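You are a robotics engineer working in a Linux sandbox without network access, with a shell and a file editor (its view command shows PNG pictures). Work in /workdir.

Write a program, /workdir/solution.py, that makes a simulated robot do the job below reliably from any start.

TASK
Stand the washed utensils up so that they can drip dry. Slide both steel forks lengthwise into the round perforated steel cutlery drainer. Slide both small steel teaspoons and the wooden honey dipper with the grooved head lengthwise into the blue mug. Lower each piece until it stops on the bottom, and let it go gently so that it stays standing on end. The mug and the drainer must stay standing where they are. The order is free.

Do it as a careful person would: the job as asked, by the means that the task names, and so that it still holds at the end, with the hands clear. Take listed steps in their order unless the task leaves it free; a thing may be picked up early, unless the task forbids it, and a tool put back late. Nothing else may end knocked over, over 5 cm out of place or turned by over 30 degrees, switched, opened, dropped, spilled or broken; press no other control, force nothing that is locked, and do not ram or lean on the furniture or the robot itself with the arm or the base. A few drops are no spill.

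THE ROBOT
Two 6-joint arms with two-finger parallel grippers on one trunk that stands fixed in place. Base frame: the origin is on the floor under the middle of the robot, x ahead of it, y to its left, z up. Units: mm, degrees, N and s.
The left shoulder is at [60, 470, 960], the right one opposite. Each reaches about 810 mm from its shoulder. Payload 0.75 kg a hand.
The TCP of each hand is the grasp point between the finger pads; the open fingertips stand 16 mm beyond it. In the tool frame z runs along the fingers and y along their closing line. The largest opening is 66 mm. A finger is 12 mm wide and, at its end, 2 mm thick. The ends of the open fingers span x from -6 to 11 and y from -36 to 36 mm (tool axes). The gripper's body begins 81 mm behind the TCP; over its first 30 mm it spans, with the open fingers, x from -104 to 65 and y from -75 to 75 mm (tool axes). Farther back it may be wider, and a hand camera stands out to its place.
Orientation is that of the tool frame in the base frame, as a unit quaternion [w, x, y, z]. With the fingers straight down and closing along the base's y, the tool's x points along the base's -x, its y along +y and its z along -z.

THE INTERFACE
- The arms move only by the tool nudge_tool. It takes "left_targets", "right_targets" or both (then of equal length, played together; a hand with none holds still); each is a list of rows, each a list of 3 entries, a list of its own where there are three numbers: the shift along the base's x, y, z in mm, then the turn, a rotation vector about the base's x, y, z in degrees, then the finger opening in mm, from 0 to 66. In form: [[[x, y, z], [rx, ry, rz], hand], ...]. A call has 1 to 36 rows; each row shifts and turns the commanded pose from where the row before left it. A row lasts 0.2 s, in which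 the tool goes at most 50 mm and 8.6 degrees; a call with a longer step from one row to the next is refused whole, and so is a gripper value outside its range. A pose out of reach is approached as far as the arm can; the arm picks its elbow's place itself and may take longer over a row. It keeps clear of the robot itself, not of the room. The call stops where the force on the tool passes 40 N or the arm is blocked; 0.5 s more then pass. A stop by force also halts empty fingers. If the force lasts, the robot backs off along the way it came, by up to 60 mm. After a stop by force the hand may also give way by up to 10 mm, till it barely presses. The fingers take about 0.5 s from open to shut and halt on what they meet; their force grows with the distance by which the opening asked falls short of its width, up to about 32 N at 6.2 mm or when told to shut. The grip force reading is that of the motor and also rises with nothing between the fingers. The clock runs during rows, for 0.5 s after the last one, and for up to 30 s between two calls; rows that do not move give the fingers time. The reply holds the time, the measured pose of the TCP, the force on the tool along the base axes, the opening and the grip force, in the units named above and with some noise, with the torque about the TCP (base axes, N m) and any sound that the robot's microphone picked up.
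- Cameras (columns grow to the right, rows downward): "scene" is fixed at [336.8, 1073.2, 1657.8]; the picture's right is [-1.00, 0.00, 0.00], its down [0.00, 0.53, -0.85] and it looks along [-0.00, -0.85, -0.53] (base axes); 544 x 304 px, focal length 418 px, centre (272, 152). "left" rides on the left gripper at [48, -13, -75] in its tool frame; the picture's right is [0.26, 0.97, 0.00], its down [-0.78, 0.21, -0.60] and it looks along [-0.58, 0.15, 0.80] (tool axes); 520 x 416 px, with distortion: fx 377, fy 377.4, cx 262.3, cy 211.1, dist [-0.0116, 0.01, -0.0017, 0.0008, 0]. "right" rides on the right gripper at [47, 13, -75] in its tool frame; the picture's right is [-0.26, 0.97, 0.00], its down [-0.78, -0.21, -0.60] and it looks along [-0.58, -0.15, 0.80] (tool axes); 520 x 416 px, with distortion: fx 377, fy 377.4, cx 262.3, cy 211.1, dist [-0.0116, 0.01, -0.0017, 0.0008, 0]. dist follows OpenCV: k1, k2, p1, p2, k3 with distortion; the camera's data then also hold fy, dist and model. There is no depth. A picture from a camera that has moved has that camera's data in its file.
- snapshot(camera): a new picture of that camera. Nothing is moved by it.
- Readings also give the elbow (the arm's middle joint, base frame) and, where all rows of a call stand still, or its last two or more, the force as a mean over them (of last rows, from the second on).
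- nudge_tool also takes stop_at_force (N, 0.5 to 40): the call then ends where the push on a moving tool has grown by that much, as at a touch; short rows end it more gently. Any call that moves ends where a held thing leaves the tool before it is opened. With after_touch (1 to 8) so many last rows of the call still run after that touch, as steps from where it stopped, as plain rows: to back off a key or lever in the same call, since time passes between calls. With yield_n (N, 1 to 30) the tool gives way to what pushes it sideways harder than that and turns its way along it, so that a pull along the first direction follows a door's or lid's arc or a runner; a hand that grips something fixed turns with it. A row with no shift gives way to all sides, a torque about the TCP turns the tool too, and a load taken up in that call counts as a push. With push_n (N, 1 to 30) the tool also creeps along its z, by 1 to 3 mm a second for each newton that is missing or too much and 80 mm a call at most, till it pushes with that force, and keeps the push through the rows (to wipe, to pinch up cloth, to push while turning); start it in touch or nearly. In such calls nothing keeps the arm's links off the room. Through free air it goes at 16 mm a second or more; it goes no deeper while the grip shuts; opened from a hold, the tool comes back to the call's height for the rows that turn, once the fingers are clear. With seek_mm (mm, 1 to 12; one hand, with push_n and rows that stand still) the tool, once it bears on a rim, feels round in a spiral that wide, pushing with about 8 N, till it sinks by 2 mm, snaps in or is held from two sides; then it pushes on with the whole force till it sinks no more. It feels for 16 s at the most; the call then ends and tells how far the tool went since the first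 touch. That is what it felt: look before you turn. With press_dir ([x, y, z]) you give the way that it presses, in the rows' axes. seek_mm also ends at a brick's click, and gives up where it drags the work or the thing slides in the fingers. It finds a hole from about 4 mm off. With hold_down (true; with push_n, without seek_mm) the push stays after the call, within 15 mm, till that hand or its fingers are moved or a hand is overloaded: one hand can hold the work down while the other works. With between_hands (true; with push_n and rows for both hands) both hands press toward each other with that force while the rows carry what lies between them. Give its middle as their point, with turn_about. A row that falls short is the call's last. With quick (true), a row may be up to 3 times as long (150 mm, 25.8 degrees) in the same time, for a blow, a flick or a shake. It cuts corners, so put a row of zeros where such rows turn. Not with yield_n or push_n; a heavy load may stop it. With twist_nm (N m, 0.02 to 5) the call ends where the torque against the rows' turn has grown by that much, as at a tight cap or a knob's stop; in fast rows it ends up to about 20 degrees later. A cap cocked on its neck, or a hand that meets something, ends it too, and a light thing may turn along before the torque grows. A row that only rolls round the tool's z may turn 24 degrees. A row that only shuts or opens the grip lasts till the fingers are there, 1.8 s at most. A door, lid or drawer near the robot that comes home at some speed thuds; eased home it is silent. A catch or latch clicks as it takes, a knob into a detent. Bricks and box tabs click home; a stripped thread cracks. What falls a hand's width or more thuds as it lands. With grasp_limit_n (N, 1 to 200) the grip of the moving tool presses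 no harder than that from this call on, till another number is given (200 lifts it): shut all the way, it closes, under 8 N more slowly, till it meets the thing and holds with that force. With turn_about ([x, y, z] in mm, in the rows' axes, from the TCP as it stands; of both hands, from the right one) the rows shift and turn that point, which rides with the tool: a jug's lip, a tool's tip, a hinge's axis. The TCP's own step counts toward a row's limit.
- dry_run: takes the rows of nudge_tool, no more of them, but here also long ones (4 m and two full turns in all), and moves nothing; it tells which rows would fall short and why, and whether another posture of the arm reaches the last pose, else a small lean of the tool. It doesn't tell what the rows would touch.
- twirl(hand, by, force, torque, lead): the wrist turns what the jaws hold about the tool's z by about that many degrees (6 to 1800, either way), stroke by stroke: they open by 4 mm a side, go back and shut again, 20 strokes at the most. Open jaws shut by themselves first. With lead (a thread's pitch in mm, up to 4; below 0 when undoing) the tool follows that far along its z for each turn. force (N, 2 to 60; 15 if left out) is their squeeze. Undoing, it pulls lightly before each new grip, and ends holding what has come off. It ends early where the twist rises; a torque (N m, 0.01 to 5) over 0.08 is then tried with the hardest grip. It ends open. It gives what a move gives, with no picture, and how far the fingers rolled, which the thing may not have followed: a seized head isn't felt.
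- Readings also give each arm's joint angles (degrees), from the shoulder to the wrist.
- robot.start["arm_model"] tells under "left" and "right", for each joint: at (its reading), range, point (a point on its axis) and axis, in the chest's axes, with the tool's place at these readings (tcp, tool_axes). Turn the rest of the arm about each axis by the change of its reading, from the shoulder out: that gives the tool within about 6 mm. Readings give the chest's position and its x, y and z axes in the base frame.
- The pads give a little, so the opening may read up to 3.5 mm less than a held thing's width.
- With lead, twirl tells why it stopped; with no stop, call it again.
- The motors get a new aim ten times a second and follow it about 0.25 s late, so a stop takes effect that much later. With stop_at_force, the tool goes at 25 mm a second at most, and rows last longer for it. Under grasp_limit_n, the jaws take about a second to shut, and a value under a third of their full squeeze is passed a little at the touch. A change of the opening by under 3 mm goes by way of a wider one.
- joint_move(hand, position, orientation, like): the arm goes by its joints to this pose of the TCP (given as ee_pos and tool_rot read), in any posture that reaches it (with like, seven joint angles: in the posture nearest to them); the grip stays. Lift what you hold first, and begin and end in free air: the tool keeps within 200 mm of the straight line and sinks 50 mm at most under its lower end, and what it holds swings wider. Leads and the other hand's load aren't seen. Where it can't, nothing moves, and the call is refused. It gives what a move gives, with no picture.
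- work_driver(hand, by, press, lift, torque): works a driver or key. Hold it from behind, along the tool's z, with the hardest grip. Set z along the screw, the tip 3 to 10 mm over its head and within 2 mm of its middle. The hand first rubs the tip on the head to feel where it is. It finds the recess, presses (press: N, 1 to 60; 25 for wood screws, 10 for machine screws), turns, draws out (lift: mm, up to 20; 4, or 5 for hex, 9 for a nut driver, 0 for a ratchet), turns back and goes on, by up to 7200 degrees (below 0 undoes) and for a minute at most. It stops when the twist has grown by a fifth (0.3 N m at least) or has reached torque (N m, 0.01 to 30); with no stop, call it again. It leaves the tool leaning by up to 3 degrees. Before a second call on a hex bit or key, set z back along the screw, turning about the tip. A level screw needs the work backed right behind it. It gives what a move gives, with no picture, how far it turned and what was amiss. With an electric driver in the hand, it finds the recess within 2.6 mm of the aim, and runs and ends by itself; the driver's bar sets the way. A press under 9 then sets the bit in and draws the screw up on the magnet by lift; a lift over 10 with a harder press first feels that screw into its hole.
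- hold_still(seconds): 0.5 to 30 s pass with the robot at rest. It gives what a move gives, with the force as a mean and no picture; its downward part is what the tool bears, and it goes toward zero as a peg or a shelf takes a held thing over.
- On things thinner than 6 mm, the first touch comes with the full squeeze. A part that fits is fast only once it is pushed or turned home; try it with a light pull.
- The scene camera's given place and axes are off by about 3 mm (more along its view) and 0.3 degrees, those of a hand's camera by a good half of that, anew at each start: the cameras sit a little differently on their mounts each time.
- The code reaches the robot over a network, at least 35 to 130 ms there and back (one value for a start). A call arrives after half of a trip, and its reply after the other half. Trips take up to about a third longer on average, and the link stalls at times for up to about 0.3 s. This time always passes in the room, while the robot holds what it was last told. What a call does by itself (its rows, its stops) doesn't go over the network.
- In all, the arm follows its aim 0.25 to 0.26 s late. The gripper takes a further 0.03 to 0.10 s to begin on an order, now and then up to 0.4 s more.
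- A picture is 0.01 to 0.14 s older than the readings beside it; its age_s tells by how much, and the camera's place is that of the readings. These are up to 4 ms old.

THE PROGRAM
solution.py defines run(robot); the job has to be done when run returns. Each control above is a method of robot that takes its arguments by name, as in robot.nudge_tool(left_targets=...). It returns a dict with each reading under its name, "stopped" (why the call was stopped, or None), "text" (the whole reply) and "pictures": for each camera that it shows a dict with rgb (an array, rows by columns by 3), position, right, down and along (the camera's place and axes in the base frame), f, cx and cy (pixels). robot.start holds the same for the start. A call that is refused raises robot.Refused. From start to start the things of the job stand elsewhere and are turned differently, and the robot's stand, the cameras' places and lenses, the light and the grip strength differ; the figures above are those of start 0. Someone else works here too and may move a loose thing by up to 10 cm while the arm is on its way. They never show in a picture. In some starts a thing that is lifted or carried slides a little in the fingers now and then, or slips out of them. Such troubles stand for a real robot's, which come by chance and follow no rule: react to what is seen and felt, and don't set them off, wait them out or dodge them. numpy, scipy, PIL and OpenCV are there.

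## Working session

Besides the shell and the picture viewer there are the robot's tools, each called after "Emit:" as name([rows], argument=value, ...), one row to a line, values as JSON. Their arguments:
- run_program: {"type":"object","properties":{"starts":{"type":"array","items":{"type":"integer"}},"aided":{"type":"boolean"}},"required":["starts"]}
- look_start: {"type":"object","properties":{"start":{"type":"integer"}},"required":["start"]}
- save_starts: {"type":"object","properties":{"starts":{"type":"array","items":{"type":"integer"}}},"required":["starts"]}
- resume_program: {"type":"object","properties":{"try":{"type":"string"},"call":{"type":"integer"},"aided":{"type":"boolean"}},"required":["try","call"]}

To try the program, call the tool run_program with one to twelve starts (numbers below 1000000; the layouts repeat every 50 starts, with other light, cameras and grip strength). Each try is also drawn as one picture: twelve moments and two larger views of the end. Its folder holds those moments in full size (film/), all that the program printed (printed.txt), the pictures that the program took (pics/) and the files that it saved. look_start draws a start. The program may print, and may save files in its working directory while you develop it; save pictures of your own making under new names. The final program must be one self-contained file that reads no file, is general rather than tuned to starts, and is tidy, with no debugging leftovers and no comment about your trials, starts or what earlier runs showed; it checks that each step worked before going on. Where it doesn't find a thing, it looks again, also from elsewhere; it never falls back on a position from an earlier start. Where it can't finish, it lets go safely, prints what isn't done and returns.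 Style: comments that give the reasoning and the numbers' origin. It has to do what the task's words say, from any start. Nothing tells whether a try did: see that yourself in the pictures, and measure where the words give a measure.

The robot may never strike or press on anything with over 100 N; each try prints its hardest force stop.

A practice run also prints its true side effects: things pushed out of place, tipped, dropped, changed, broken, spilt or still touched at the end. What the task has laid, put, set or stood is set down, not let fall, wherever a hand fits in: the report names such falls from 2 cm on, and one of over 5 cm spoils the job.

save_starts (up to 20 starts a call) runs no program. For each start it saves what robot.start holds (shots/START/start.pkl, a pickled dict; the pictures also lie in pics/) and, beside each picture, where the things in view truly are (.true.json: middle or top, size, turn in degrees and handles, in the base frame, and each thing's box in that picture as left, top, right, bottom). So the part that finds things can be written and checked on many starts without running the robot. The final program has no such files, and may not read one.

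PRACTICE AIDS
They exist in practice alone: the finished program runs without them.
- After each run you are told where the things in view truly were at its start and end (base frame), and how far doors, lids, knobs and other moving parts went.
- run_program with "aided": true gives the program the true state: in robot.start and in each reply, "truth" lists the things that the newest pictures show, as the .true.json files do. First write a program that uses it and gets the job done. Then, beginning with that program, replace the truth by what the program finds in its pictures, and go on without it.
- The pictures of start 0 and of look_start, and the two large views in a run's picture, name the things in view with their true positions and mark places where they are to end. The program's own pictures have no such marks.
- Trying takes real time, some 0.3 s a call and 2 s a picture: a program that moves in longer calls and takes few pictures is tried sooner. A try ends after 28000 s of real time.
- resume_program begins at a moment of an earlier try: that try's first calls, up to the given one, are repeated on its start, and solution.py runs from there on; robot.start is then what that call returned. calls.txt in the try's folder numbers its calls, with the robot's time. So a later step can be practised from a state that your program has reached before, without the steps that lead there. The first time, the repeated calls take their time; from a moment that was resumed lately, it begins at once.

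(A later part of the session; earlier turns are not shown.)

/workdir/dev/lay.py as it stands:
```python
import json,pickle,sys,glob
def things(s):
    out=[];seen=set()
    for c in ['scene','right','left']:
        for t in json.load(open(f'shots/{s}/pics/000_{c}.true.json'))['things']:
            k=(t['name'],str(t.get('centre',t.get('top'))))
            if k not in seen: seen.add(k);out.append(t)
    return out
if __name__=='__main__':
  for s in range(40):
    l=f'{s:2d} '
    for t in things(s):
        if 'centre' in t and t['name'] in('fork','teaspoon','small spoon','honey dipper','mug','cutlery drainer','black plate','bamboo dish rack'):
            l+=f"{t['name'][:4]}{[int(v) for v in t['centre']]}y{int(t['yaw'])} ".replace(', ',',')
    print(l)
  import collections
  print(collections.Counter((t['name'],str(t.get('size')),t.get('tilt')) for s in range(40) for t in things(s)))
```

View /workdir/v/a.png

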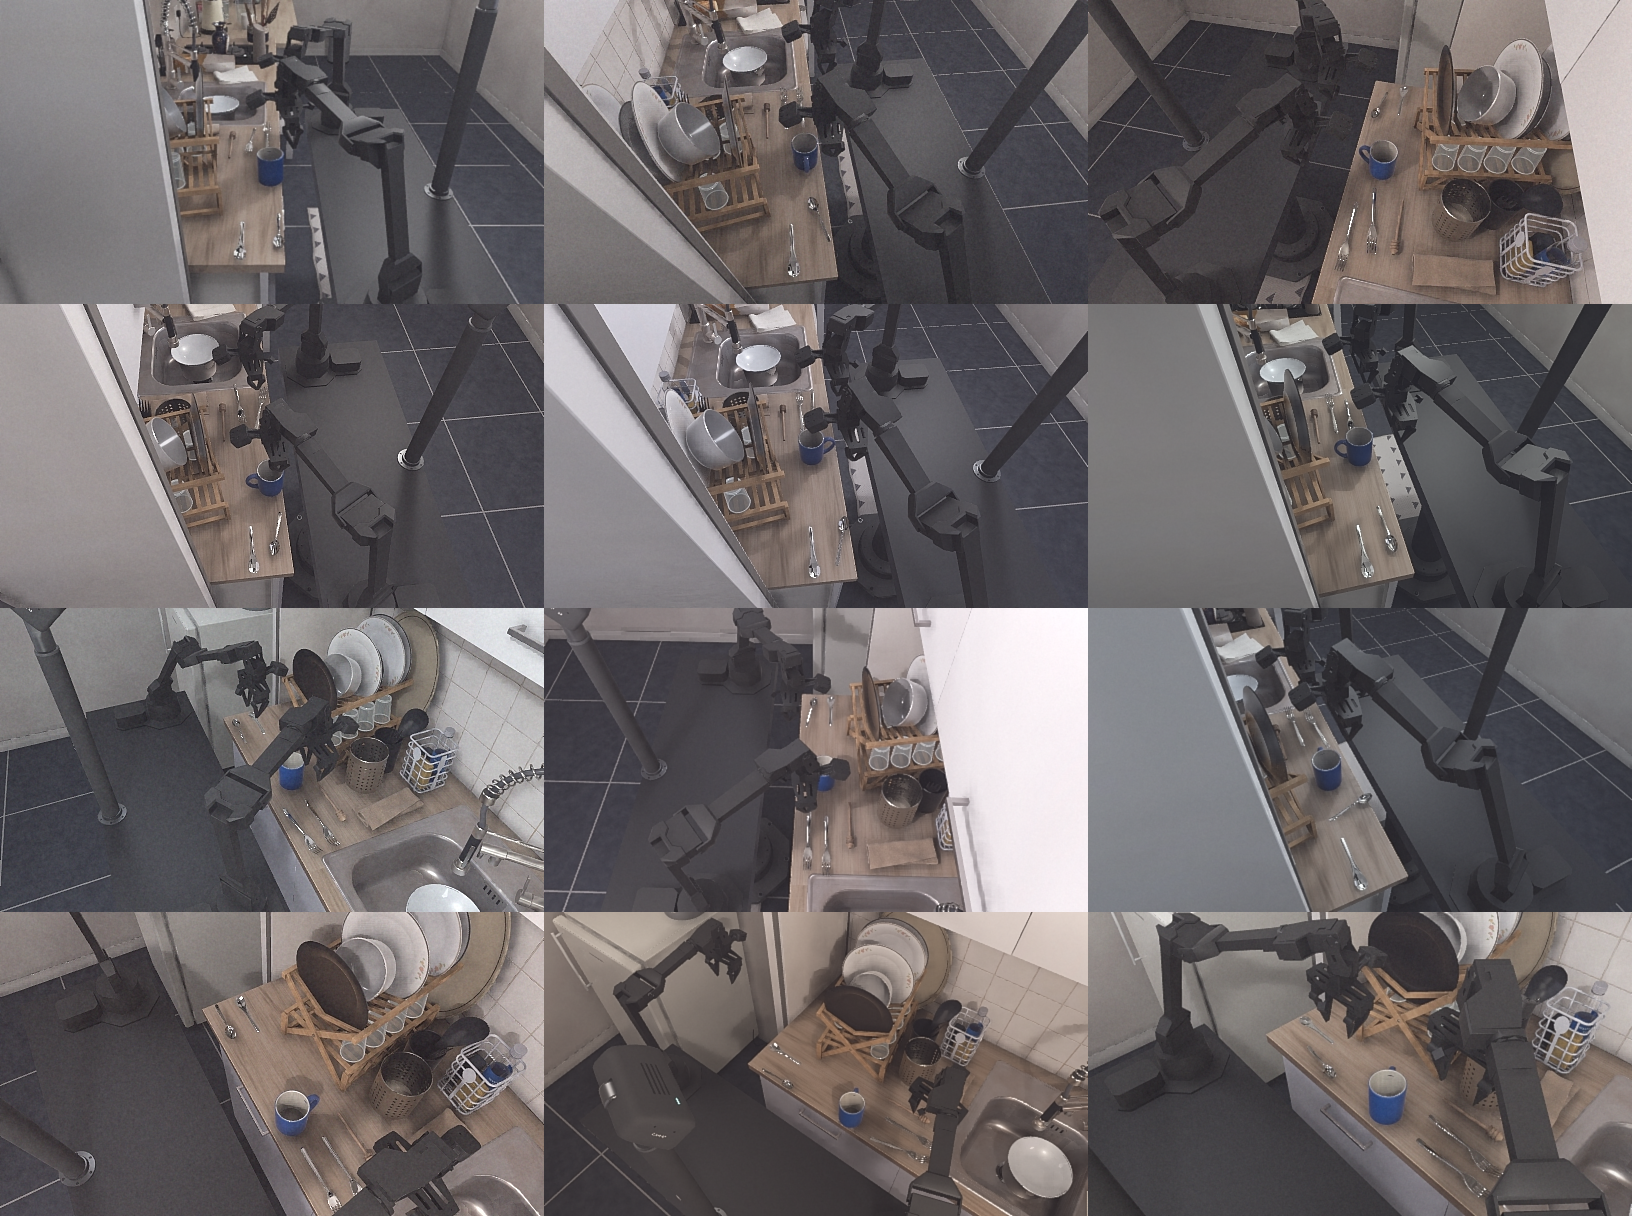

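View /workdir/v/b.png

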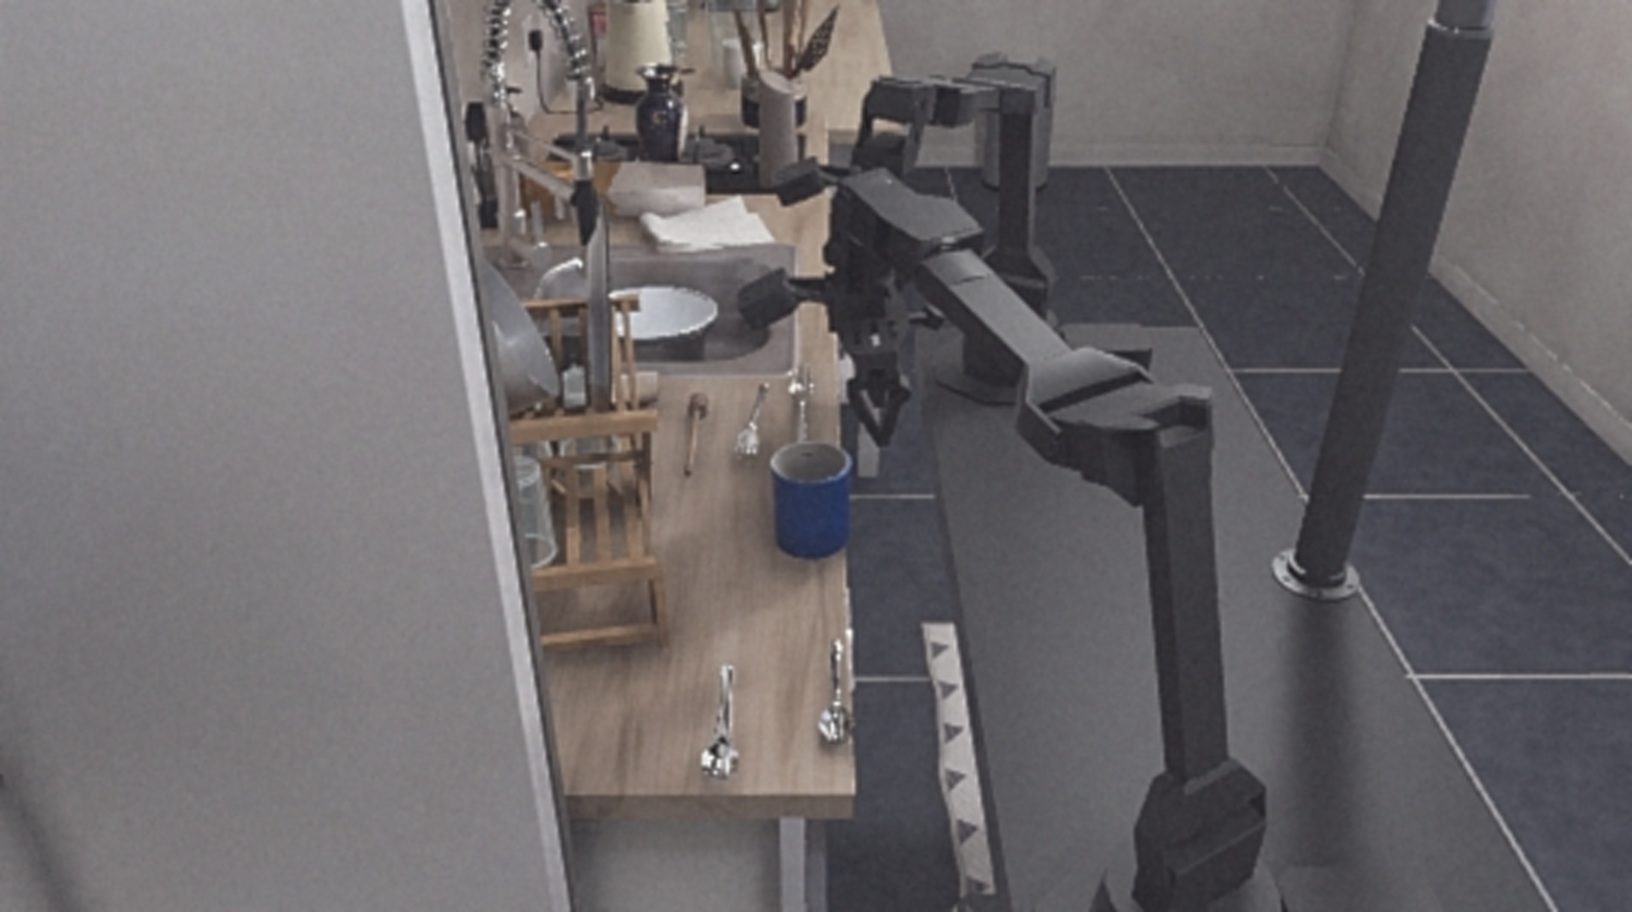

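```bash
cd /workdir; python3 - <<'E'
import cv2,numpy as np,pickle
for c in ['right','left']:
    ims=[cv2.imread(f'/workdir/shots/{s}/pics/000_{c}.png') for s in range(9)]
    cv2.imwrite(f'/workdir/v/{c}.png',np.vstack([np.hstack(ims[i*3:i*3+3]) for i in range(3)]))
ims=[cv2.resize(cv2.imread(f'/workdir/shots/{s}/pics/000_scene.png'),None,fx=2.5,fy=2.5,interpolation=cv2.INTER_CUBIC) for s in (6,9)]
cv2.imwrite('/workdir/v/b.png',np.vstack(ims))
from scipy.spatial.transform import Rotation as R
np.set_printoptions(precision=3,suppress=True,linewidth=200)
for s in range(14):
    d=pickle.load(open(f'shots/{s}/start.pkl','rb'))
    for h in ['left','right']:
        q=d[h+'_tool_rot'];Rt=R.from_quat(q,scalar_first=True).as_matrix();p=d['pictures'][h]
        print(s,h[0],d[h+'_ee_pos'],np.round(Rt.T@(p['position']-d[h+'_ee_pos'])),Rt.T@p['along'],Rt.T@p['right'],p['f'],p['rgb'].shape,p['dist'][:2],p['model'])
E
```

```text
0 l [276.1, 90.5, 1093.4] [ 47. -12. -76.] [-0.576  0.153  0.803] [ 0.255  0.967 -0.001] 377.0 (416, 520, 3) [-0.012  0.01 ] radial
0 r [262.3, -123.2, 1113.8] [ 47.  13. -75.] [-0.577 -0.154  0.802] [-0.258  0.966  0.   ] 377.0 (416, 520, 3) [-0.012  0.01 ] radial
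1 l [287.8, 38.5, 1091.9] [ 48. -12. -76.] [-0.576  0.152  0.803] [0.257 0.967 0.001] 377.0 (416, 520, 3) [-0.012  0.01 ] radial
1 r [275.8, -221.6, 1132.0] [ 47.  13. -75.] [-0.575 -0.153  0.804] [-0.255  0.967  0.001] 377.0 (416, 520, 3) [-0.012  0.01 ] radial
2 l [272.3, 100.7, 1092.8] [ 48. -12. -76.] [-0.577  0.151  0.802] [0.256 0.967 0.002] 377.0 (416, 520, 3) [-0.012  0.01 ] radial
2 r [266.3, -114.8, 1093.3] [ 47.  13. -75.] [-0.576 -0.154  0.803] [-0.256  0.967  0.003] 377.0 (416, 520, 3) [-0.012  0.01 ] radial
3 l [269.6, 108.7, 1093.2] [ 47. -13. -76.] [-0.577  0.152  0.803] [0.256 0.967 0.001] 377.0 (416, 520, 3) [-0.012  0.01 ] radial
3 r [302.3, -184.2, 1094.2] [ 47.  12. -76.] [-0.575 -0.153  0.803] [-0.256  0.967  0.001] 377.0 (416, 520, 3) [-0.012  0.01 ] radial
4 l [288.4, 34.7, 1091.3] [ 47. -13. -76.] [-0.578  0.152  0.802] [0.255 0.967 0.001] 377.0 (416, 520, 3) [-0.012  0.01 ] radial
4 r [297.0, -193.9, 1094.2] [ 47.  12. -75.] [-0.577 -0.154  0.802] [-0.258  0.966  0.   ] 377.0 (416, 520, 3) [-0.012  0.01 ] radial
5 l [279.5, 78.5, 1092.1] [ 48. -13. -76.] [-0.577  0.153  0.802] [ 0.256  0.967 -0.   ] 377.0 (416, 520, 3) [-0.012  0.01 ] radial
5 r [311.7, -168.4, 1093.7] [ 47.  13. -75.] [-0.577 -0.154  0.802] [-0.257  0.966  0.001] 377.0 (416, 520, 3) [-0.012  0.01 ] radial
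6 l [288.6, 30.3, 1091.5] [ 47. -12. -76.] [-0.576  0.152  0.803] [0.255 0.967 0.   ] 377.0 (416, 520, 3) [-0.012  0.01 ] radial
6 r [338.6, -294.5, 1094.4] [ 47.  13. -75.] [-0.576 -0.155  0.803] [-0.257  0.966  0.002] 377.0 (416, 520, 3) [-0.012  0.01 ] radial
7 l [284.3, 59.6, 1091.9] [ 47. -13. -76.] [-0.578  0.153  0.802] [0.256 0.967 0.001] 377.0 (416, 520, 3) [-0.012  0.01 ] radial
7 r [336.4, -248.6, 1093.7] [ 47.  13. -75.] [-0.576 -0.153  0.803] [-0.257  0.967 -0.001] 377.0 (416, 520, 3) [-0.012  0.01 ] radial
8 l [285.6, 54.3, 1112.1] [ 47. -12. -76.] [-0.576  0.155  0.803] [ 0.258  0.966 -0.001] 377.0 (416, 520, 3) [-0.012  0.01 ] radial
8 r [315.7, -160.9, 1094.1] [ 47.  12. -75.] [-0.577 -0.152  0.803] [-0.253  0.967  0.001] 377.0 (416, 520, 3) [-0.012  0.01 ] radial
9 l [396.5, 470.3, 1090.7] [ 47. -12. -76.] [-0.577  0.154  0.802] [ 0.258  0.966 -0.   ] 377.0 (416, 520, 3) [-0.012  0.01 ] radial
9 r [361.2, -433.0, 1094.4] [ 47.  13. -76.] [-0.577 -0.153  0.803] [-0.256  0.967  0.   ] 377.0 (416, 520, 3) [-0.012  0.01 ] radial
10 l [396.8, 469.0, 1091.4] [ 47. -13. -76.] [-0.576  0.153  0.803] [0.257 0.967 0.   ] 377.0 (416, 520, 3) [-0.012  0.01 ] radial
10 r [323.6, -359.6, 1094.9] [ 47.  12. -75.] [-0.577 -0.153  0.802] [-0.257  0.967 -0.001] 377.0 (416, 520, 3) [-0.012  0.01 ] radial
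11 l [276.8, 87.8, 1092.6] [ 47. -13. -76.] [-0.577  0.154  0.802] [ 0.256  0.967 -0.001] 377.0 (416, 520, 3) [-0.012  0.01 ] radial
11 r [286.9, -207.7, 1139.7] [ 47.  13. -75.] [-0.578 -0.152  0.802] [-0.256  0.967 -0.001] 377.0 (416, 520, 3) [-0.012  0.01 ] radial
12 l [288.0, 36.9, 1091.7] [ 47. -12. -76.] [-0.575  0.153  0.803] [ 0.255  0.967 -0.002] 377.0 (416, 520, 3) [-0.012  0.01 ] radial
12 r [346.5, -234.5, 1093.5] [ 47.  12. -75.] [-0.578 -0.154  0.802] [-0.259  0.966 -0.001] 377.0 (416, 520, 3) [-0.012  0.01 ] radial
13 l [300.1, 469.6, 1157.8] [ 47. -12. -76.] [-0.577  0.152  0.803] [0.254 0.967 0.   ] 377.0 (416, 520, 3) [-0.012  0.01 ] radial
13 r [307.5, -284.2, 1160.7] [ 47.  12. -75.] [-0.577 -0.151  0.802] [-0.256  0.967 -0.002] 377.0 (416, 520, 3) [-0.012  0.01 ] radial
```

View /workdir/v/right.png

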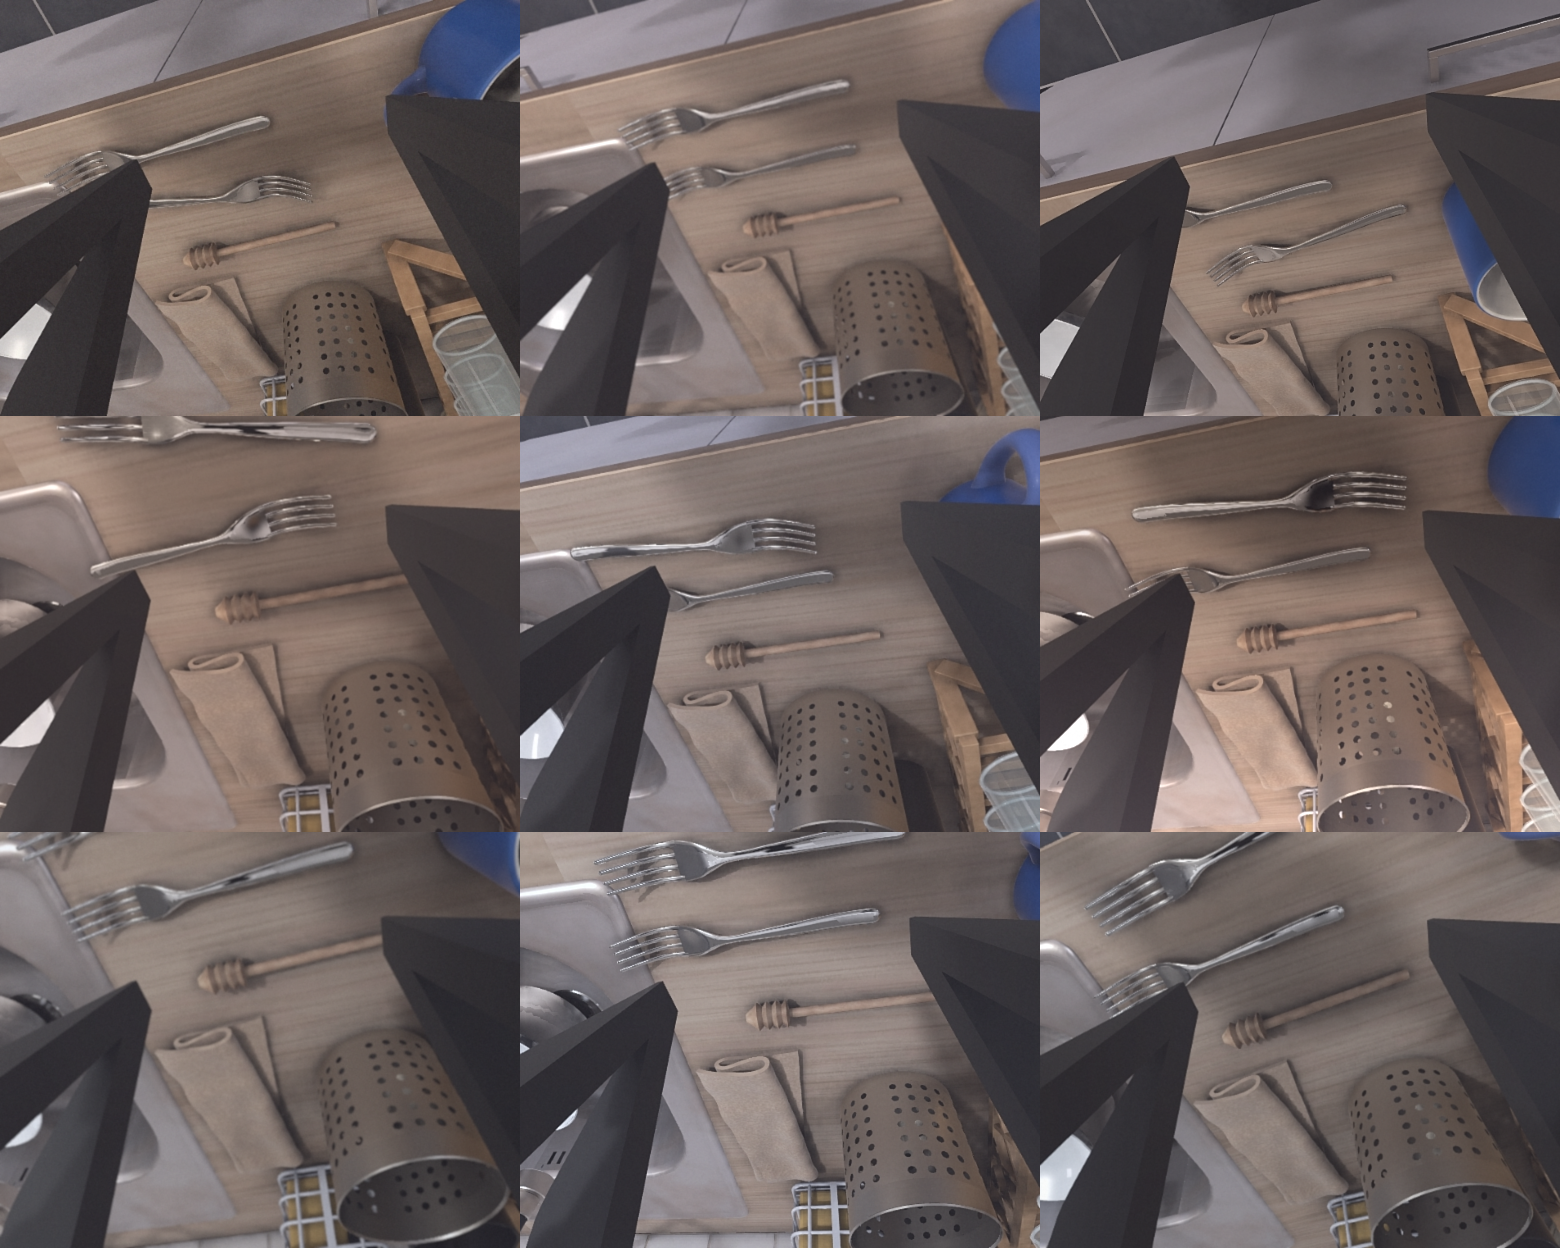

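View /workdir/v/b.png

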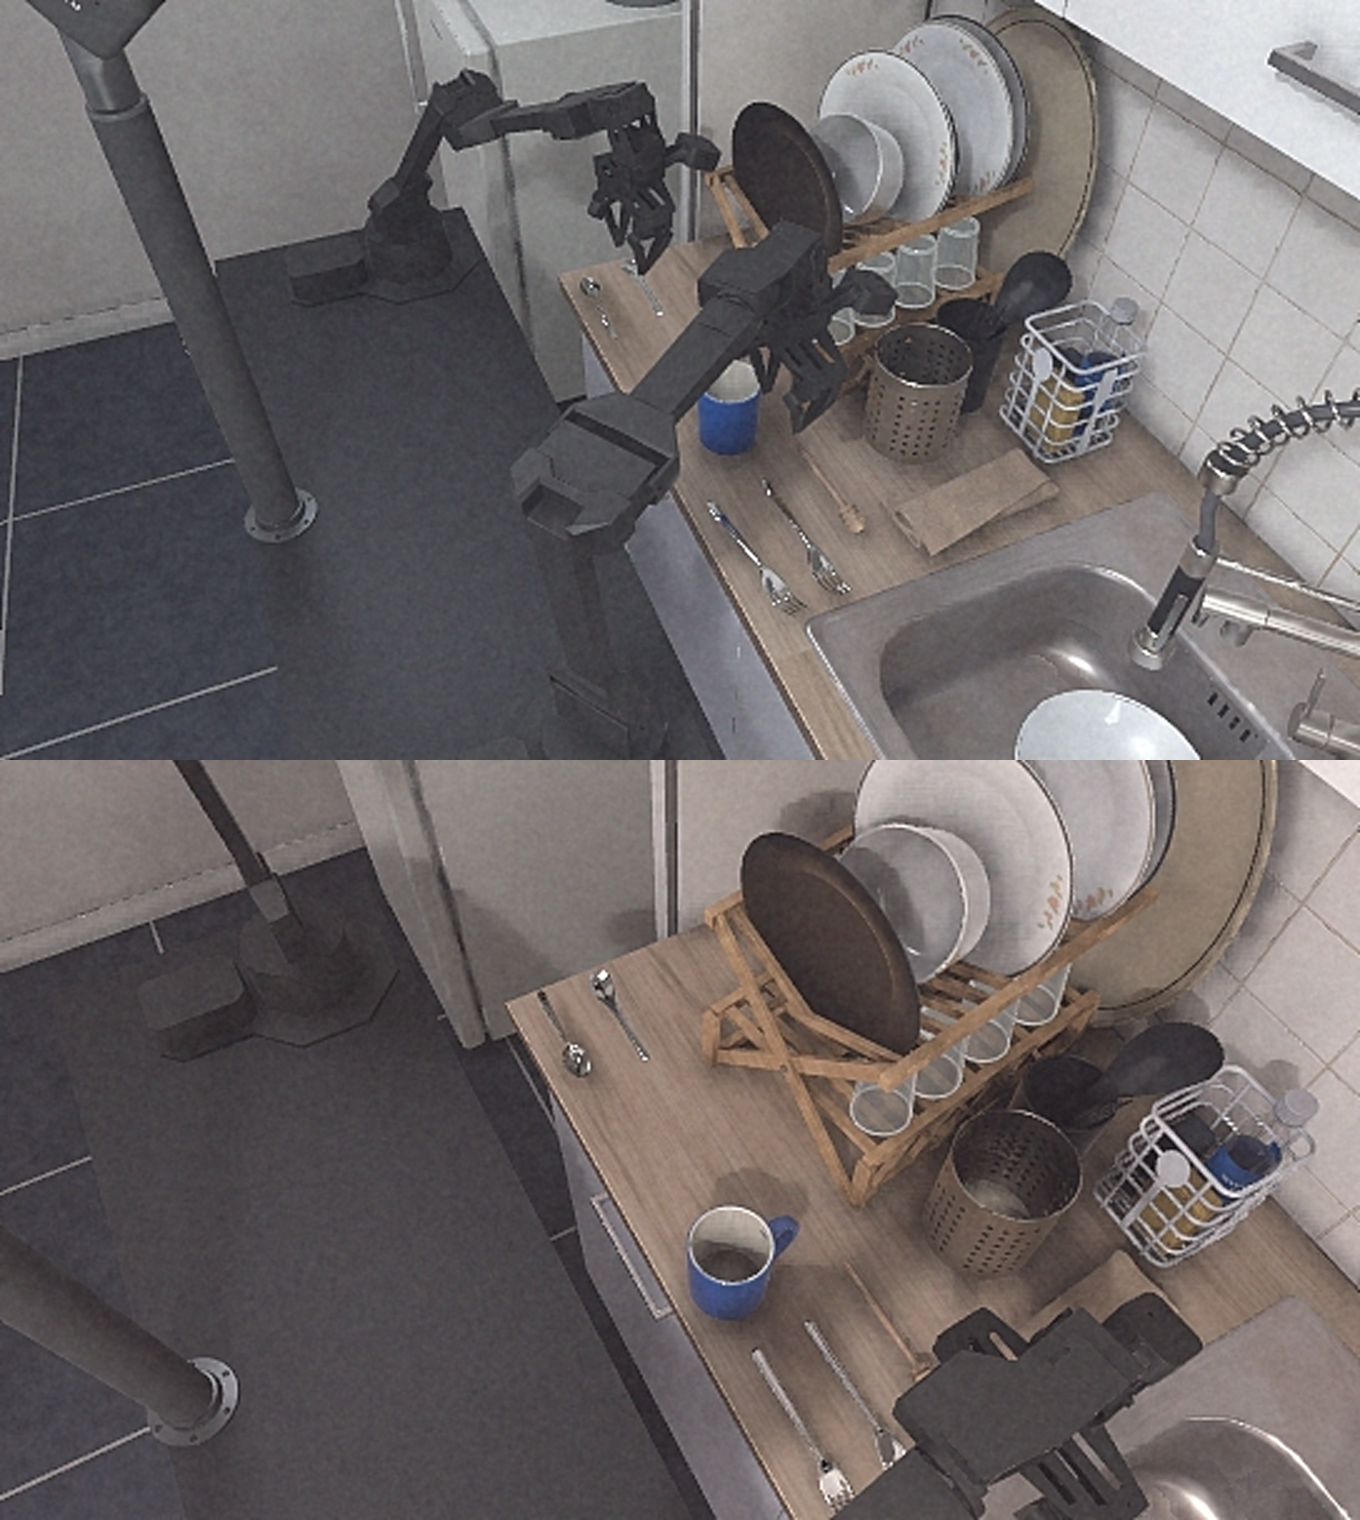

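Emit:
save_starts(starts=[40,41,42,43,44,45,46,47,48,49])

```text
shots/40: start.pkl, pics/000_scene.true.json, pics/000_right.true.json, pics/000_left.true.json
shots/41: start.pkl, pics/000_scene.true.json, pics/000_right.true.json, pics/000_left.true.json
shots/42: start.pkl, pics/000_scene.true.json, pics/000_right.true.json, pics/000_left.true.json
shots/43: start.pkl, pics/000_scene.true.json, pics/000_right.true.json, pics/000_left.true.json
shots/44: start.pkl, pics/000_scene.true.json, pics/000_right.true.json, pics/000_left.true.json
shots/45: start.pkl, pics/000_scene.true.json, pics/000_right.true.json, pics/000_left.true.json
shots/46: start.pkl, pics/000_scene.true.json, pics/000_right.true.json, pics/000_left.true.json
shots/47: start.pkl, pics/000_scene.true.json, pics/000_right.true.json, pics/000_left.true.json
shots/48: start.pkl, pics/000_scene.true.json, pics/000_right.true.json, pics/000_left.true.json
shots/49: start.pkl, pics/000_scene.true.json, pics/000_right.true.json, pics/000_left.true.json
```

```bash
cd /workdir; cat > dev/proj0.py <<'E'
import cv2,numpy as np,pickle,sys
sys.path.insert(0,'dev')
from lay import things
def proj(p,P):
    R=np.array([p['right'],p['down'],p['along']]);q=(np.atleast_2d(P)-p['position'])@R.T
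    return q[:,:2]/q[:,2:]*p['f']+[p['cx'],p['cy']]
out=[]
for s,c in [(0,'right'),(1,'right'),(4,'right'),(5,'right'),(6,'right'),(7,'right'),(1,'left'),(4,'left'),(6,'left')]:
    d=pickle.load(open(f'shots/{s}/start.pkl','rb'));p=d['pictures'][c];im=p['rgb'][...,::-1].copy()
    for t in things(s):
        if 'centre' not in t: continue
        C=np.array(t['centre']);a=np.radians(t.get('yaw',0));u=np.array([np.cos(a),np.sin(a),0])
        L=[]
        if t['name'] in('fork','teaspoon'): L=[np.array([C-u*t['size'][0]/2-[0,0,C[2]-902],C+u*t['size'][0]/2+[0,0,C[2]-902]])]
        if t['name'] in('small spoon','honey dipper'): u=np.array([0,1,0]);L=[np.array([C-u*t['size'][2]/2,C+u*t['size'][2]/2])]
        th=np.linspace(0,2*np.pi,40);ring=np.c_[np.cos(th),np.sin(th),0*th]
        if t['name']=='cutlery drainer': L=[C+ring*57+[0,0,z] for z in(-67,68)]
        if t['name']=='mug': L=[C-u*19+ring*39+[0,0,z] for z in(-47,48)]
        for l in L: cv2.polylines(im,[np.int32(proj(p,l))],False,(0,255,0),1)
    out.append(im)
cv2.imwrite('v/a.png',np.vstack([np.hstack(out[i*3:i*3+3]) for i in range(3)]))
E
python3 dev/proj0.py
```

```text
(no output)
```

View /workdir/v/a.png

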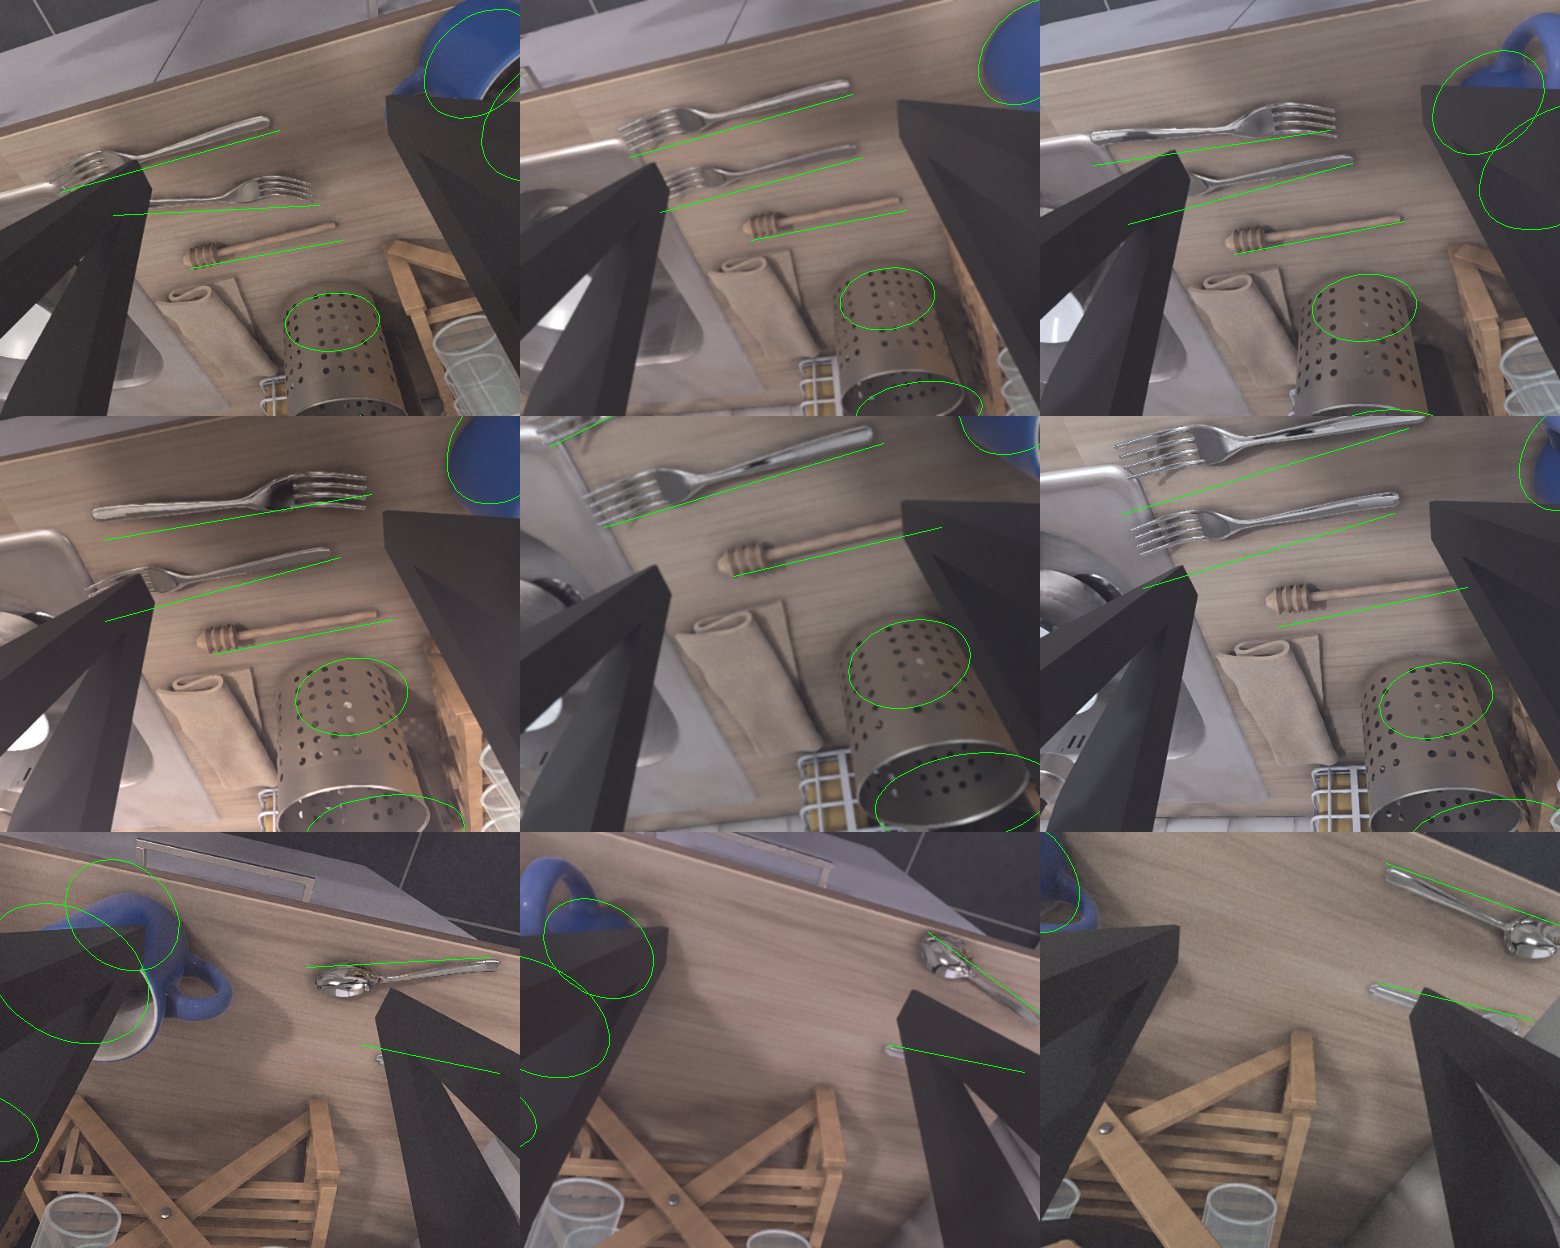

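```bash
cd /workdir; cat > dev/base.py <<'E'
import numpy as np, cv2, pickle, time, os
from scipy.spatial.transform import Rotation as Rot
np.set_printoptions(precision=1,suppress=True,linewidth=200)
SIDE={'left':-1.,'right':1.}
LO=np.array([-175,-104,2,-175,-105,-175.]);HI=np.array([175,70,178,175,126,175.])
def rot(ax,deg): return Rot.from_euler(ax,deg,degrees=True).as_matrix()
def fk(h,q):
    s=SIDE[h];A=rot('z',s*q[0]);B=A@rot('y',q[1]);C=B@rot('y',q[2])
    R=C@rot('z',s*q[3])@rot('y',q[4])@rot('z',s*q[5])
    return np.array([60,-470*s,960])+B@[60,0,300]+C@[0,0,300]+R@[0,0,199.8],R
def ik(h,p,R):
    s=SIDE[h];w=p-R[:,2]*199.8-[60,-470*s,960];a=np.degrees(np.arctan2(w[1],w[0]));d=np.linalg.norm(w);U=np.hypot(60,300)
    c=(d*d-U*U-300**2)/(2*U*300)
    if abs(c)>1: return None
    e=np.arccos(c);off=np.arctan2(60,300)
    q2=np.degrees(np.arctan2(np.hypot(w[0],w[1]),w[2])-np.arctan2(300*np.sin(e),U+300*np.cos(e))-off);q3=np.degrees(e+off)
    W=(rot('z',a)@rot('y',q2+q3)).T@R
    q4,q5,q6=Rot.from_matrix(W).as_euler('ZYZ',degrees=True)
    return np.array([s*a,q2,q3,s*q4,q5,s*q6])
def tool(head,tilt=0,roll=0):
    "tool -x heads toward `head` (deg), fingers tilted toward it by tilt"
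    return rot('z',head)@rot('x',roll)@rot('y',180-tilt)
class Arm:
    def __init__(s,robot,h,log):
        s.r=robot;s.h=h;s.log=log;s.upd(robot.start);s.cp,s.cR=s.p.copy(),s.R.copy();s.g=66
    def upd(s,d):
        s.d=d;h=s.h;s.p=np.array(d[h+'_ee_pos']);s.R=Rot.from_quat(d[h+'_tool_rot'],scalar_first=True).as_matrix()
        s.q=np.delete(d[h+'_joint angles'],2);s.F=np.array(d[h+'_contact_force']);s.gap=d[h+'_finger_gap']
    def rows(s,poses,g=None,hold=0,**kw):
        if g is not None: s.g=g
        rows=[]
        for p,R in poses:
            rows.append([(p-s.cp).tolist(),Rot.from_matrix(R@s.cR.T).as_rotvec(degrees=True).tolist(),s.g]);s.cp,s.cR=p,R
        rows+=[[[0,0,0],[0,0,0],s.g]]*hold
        for i in range(0,len(rows),36):
            t=time.time();d=s.r.nudge_tool(**{s.h+'_targets':rows[i:i+36]},**kw);s.upd(d)
            print(s.h,'t',d['t'],'cmd',s.cp,'err',s.p-s.cp,Rot.from_matrix(s.R@s.cR.T).as_rotvec(degrees=True),'q',s.q,'F',s.F,'gap',s.gap,d['stopped'],list(d.get('pictures',{})),round(time.time()-t,1))
        return d
    def go(s,p,R=None,g=None,step=35,**kw):
        p=np.array(p,float);R=s.cR if R is None else R
        rv=Rot.from_matrix(R@s.cR.T).as_rotvec();n=int(max(np.linalg.norm(p-s.cp)/step,np.degrees(np.linalg.norm(rv))/8))+1
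        return s.rows([(s.cp+(p-s.cp)*k/n,Rot.from_rotvec(rv*k/n).as_matrix()@s.cR) for k in range(1,n+1)],g,**kw)
    def goj(s,p,R,g=None,**kw):
        p=np.array(p,float);a=ik(s.h,s.cp,s.cR);b=ik(s.h,p,R);assert b is not None and (b>LO).all() and (b<HI).all(),b
        n=1
        while True:
            P=[(s.cp+(p-s.cp)*k/n,fk(s.h,a+(b-a)*k/n)[1]) for k in range(n+1)]
            if all(np.linalg.norm(u[0]-v[0])<35 and np.degrees(Rot.from_matrix(u[1]@v[1].T).magnitude())<8 for u,v in zip(P,P[1:])): break
            n+=1
        return s.rows(P[1:],g,**kw)
    def snap(s,cam=None,tag=''):
        d=s.r.snapshot(camera=cam or s.h);d=dict(d);d['tag']=tag;d['last']={k:v for k,v in s.d.items() if k!='pictures'};s.log.append(d);return d
def find(d,name): return [t for t in (d['truth']['things'] if isinstance(d['truth'],dict) else d['truth']) if t['name']==name and 'centre' in t]
E
cat > dev/e1.py <<'E'
def run(robot):
    print(os.getcwd(),os.listdir('.'))
    log=[];L=Arm(robot,'left',log);R=Arm(robot,'right',log)
    try:
        print(robot.start.keys(),str(robot.start['truth'])[:600])
        d=L.goj([280,250,1150],tool(0,-20));print(d['text'],d.keys())
        d=L.snap();print(d['text'],d.keys(),str(d.get('truth'))[:600])
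        for p,h,t in [([300,-200,1200],0,-20),([380,-200,1200],0,-25),([400,-250,1200],0,0),([330,-300,1150],45,0),([300,-250,1150],90,0),([370,-150,1120],-90,0),([370,-200,1150],-90,-20),([370,-200,1000],-90,0),([370,-280,1000],90,0),([370,-280,1000],90,20),([400,-250,1050],0,-10),([330,-100,1120],90,-10)]:
            R.goj(p,tool(h,t));R.snap()
        R.goj([330,-300,1150],tool(0,0))
        R.goj([350,-300,1150],tool(-120,-20));R.snap()
        R.goj([500,-250,1200],tool(-130,-60));R.snap();R.snap('scene')
        R.goj([590,-160,1230],tool(-130,-60));R.snap();R.snap('scene')
        R.goj([350,-300,1150],tool(-120,-20))
        for p,h,t in [([300,200,1200],0,-20),([330,100,1200],0,-20),([300,250,1150],-45,0),([330,250,1150],-90,0),([350,200,1100],90,0),([350,220,1000],90,0),([340,120,1120],-90,-10)]:
            L.goj(p,tool(h,t));L.snap()
    finally:
        pickle.dump(log,open('log.pkl','wb'))
E
cat dev/base.py dev/e1.py > solution.py; python3 - <<'E'
import sys;sys.path.insert(0,'/workdir/dev')
from base import *
print(fk('left',[60.33,17.23,60.43,.05,102.96,60.23]))
for p,h,t in [([300,-200,1200],0,-20),([380,-200,1200],0,-25),([400,-250,1200],0,0),([330,-300,1150],45,0),([300,-250,1150],90,0),([370,-150,1120],-90,0),([370,-200,1150],-90,-20),([370,-200,1000],-90,0),([370,-280,1000],90,0),([370,-280,1000],90,20),([400,-250,1050],0,-10),([330,-100,1120],90,-10),([350,-300,1150],-120,-20),([500,-250,1200],-130,-60),([590,-160,1230],-130,-60)]: print(p,h,t,ik('right',np.array(p),tool(h,t)))
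for p,h,t in [([280,250,1150],0,-20),([300,200,1200],0,-20),([330,100,1200],0,-20),([300,250,1150],-45,0),([330,250,1150],-90,0),([350,200,1100],90,0),([350,220,1000],90,0),([340,120,1120],-90,-10)]:print(p,h,t,ik('left',np.array(p),tool(h,t)))
E
```

```text
(array([ 276.2,   90.1, 1093.1]), array([[-1.,  0., -0.],
       [ 0.,  1.,  0.],
       [ 0.,  0., -1.]]))
[300, -200, 1200] 0 -20 [ 41.2  20.5  35.6  19.5 137.6  54.1]
[380, -200, 1200] 0 -25 None
[400, -250, 1200] 0 0 [ 32.9  22.   30.1   0.  127.9  32.9]
[330, -300, 1150] 45 0 [ 32.2  -5.4  78.8   0.  106.6 -12.8]
[300, -250, 1150] 90 0 [ 42.5  -4.1  77.4   0.  106.7 -47.5]
[370, -150, 1120] -90 0 [ 45.9  20.9  49.5   0.  109.7 135.9]
[370, -200, 1150] -90 -20 [ 33.    4.1  69.8  16.7  94.6 126.1]
[370, -200, 1000] -90 0 [ 41.1  10.6  87.8  -0.   81.6 131.1]
[370, -280, 1000] 90 0 [ 31.5   1.8  99.4   0.   78.8 -58.5]
[370, -280, 1000] 90 20 [ 21.4  -3.3 107.8  19.9  69.1 -74.7]
[400, -250, 1050] 0 -10 [ 30.4  14.8  72.9   5.1 100.9  31. ]
[330, -100, 1120] 90 -10 [ 56.3  37.1  22.   -7.1 129.  -37.8]
[350, -300, 1150] -120 -20 [ 23.4 -13.6  89.7  11.8  87.7 144.6]
[500, -250, 1200] -130 -60 [ 14.9  -3.3  86.3  40.5  50.1 131.9]
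[590, -160, 1230] -130 -60 [ 23.   25.1  40.6  27.   60.2 151.5]
[280, 250, 1150] 0 -20 [ 37.3   2.6  71.7  14.  121.   43. ]
[300, 200, 1200] 0 -20 [ 41.2  20.5  35.6  19.5 137.6  54.1]
[330, 100, 1200] 0 -20 None
[300, 250, 1150] -45 0 [ 42.5  -4.1  77.4  -0.  106.7  -2.5]
[330, 250, 1150] -90 0 [ 39.2   0.4  72.1   0.  107.5 -50.8]
[350, 200, 1100] 90 0 [ 43.    7.9  72.4  -0.   99.8 133. ]
[350, 220, 1000] 90 0 [ 40.8   5.3  94.9  -0.   79.8 130.8]
[340, 120, 1120] -90 -10 [ 54.   30.9  33.4  -7.  123.6 -39.5]
```

```bash
cd /workdir; cat > dev/e1.py <<'E'
def run(robot):
    print(os.getcwd(),os.listdir('.'))
    log=[];L=Arm(robot,'left',log);R=Arm(robot,'right',log)
    def tour(A,l):
        for p,h,t in l:
            try: A.goj(p,tool(h,t),hold=1);A.snap()
            except AssertionError as e: print('skip',p,h,t,e)
    try:
        print(robot.start.keys(),str(robot.start['truth'])[:600])
        d=L.goj([280,300,1150],tool(0,-20));print(d['text'],d.keys())
        d=L.snap();print(d['text'],d.keys(),str(d.get('truth'))[:600])
        tour(R,[([300,-280,1150],0,-20),([400,-280,1180],0,0),([330,-300,1150],45,0),([300,-250,1150],90,0),([370,-280,1000],90,0),([370,-280,1000],90,20),([400,-250,1050],0,-10),([370,-200,1000],-90,0),([370,-150,1120],-90,0),([370,-200,1150],-90,-20),([370,-200,1250],-90,-30),([350,-250,1200],-120,-36),([500,-250,1200],-130,-40),([590,-160,1230],-130,-60),([350,-20,1200],-105,-50),([350,-200,1200],-120,-36),([330,-300,1150],-90,0)])
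        tour(L,[([300,250,1150],-45,0),([330,250,1150],-90,0),([350,220,1000],-90,0),([350,220,1000],90,0),([350,200,1100],90,0),([340,150,1250],90,-30),([340,200,1200],100,-36),([340,40,1200],100,-50),([340,40,1150],100,-70)])
    finally:
        pickle.dump(log,open('log.pkl','wb'))
E
cat dev/base.py dev/e1.py > solution.py
```

```text
(no output)
```

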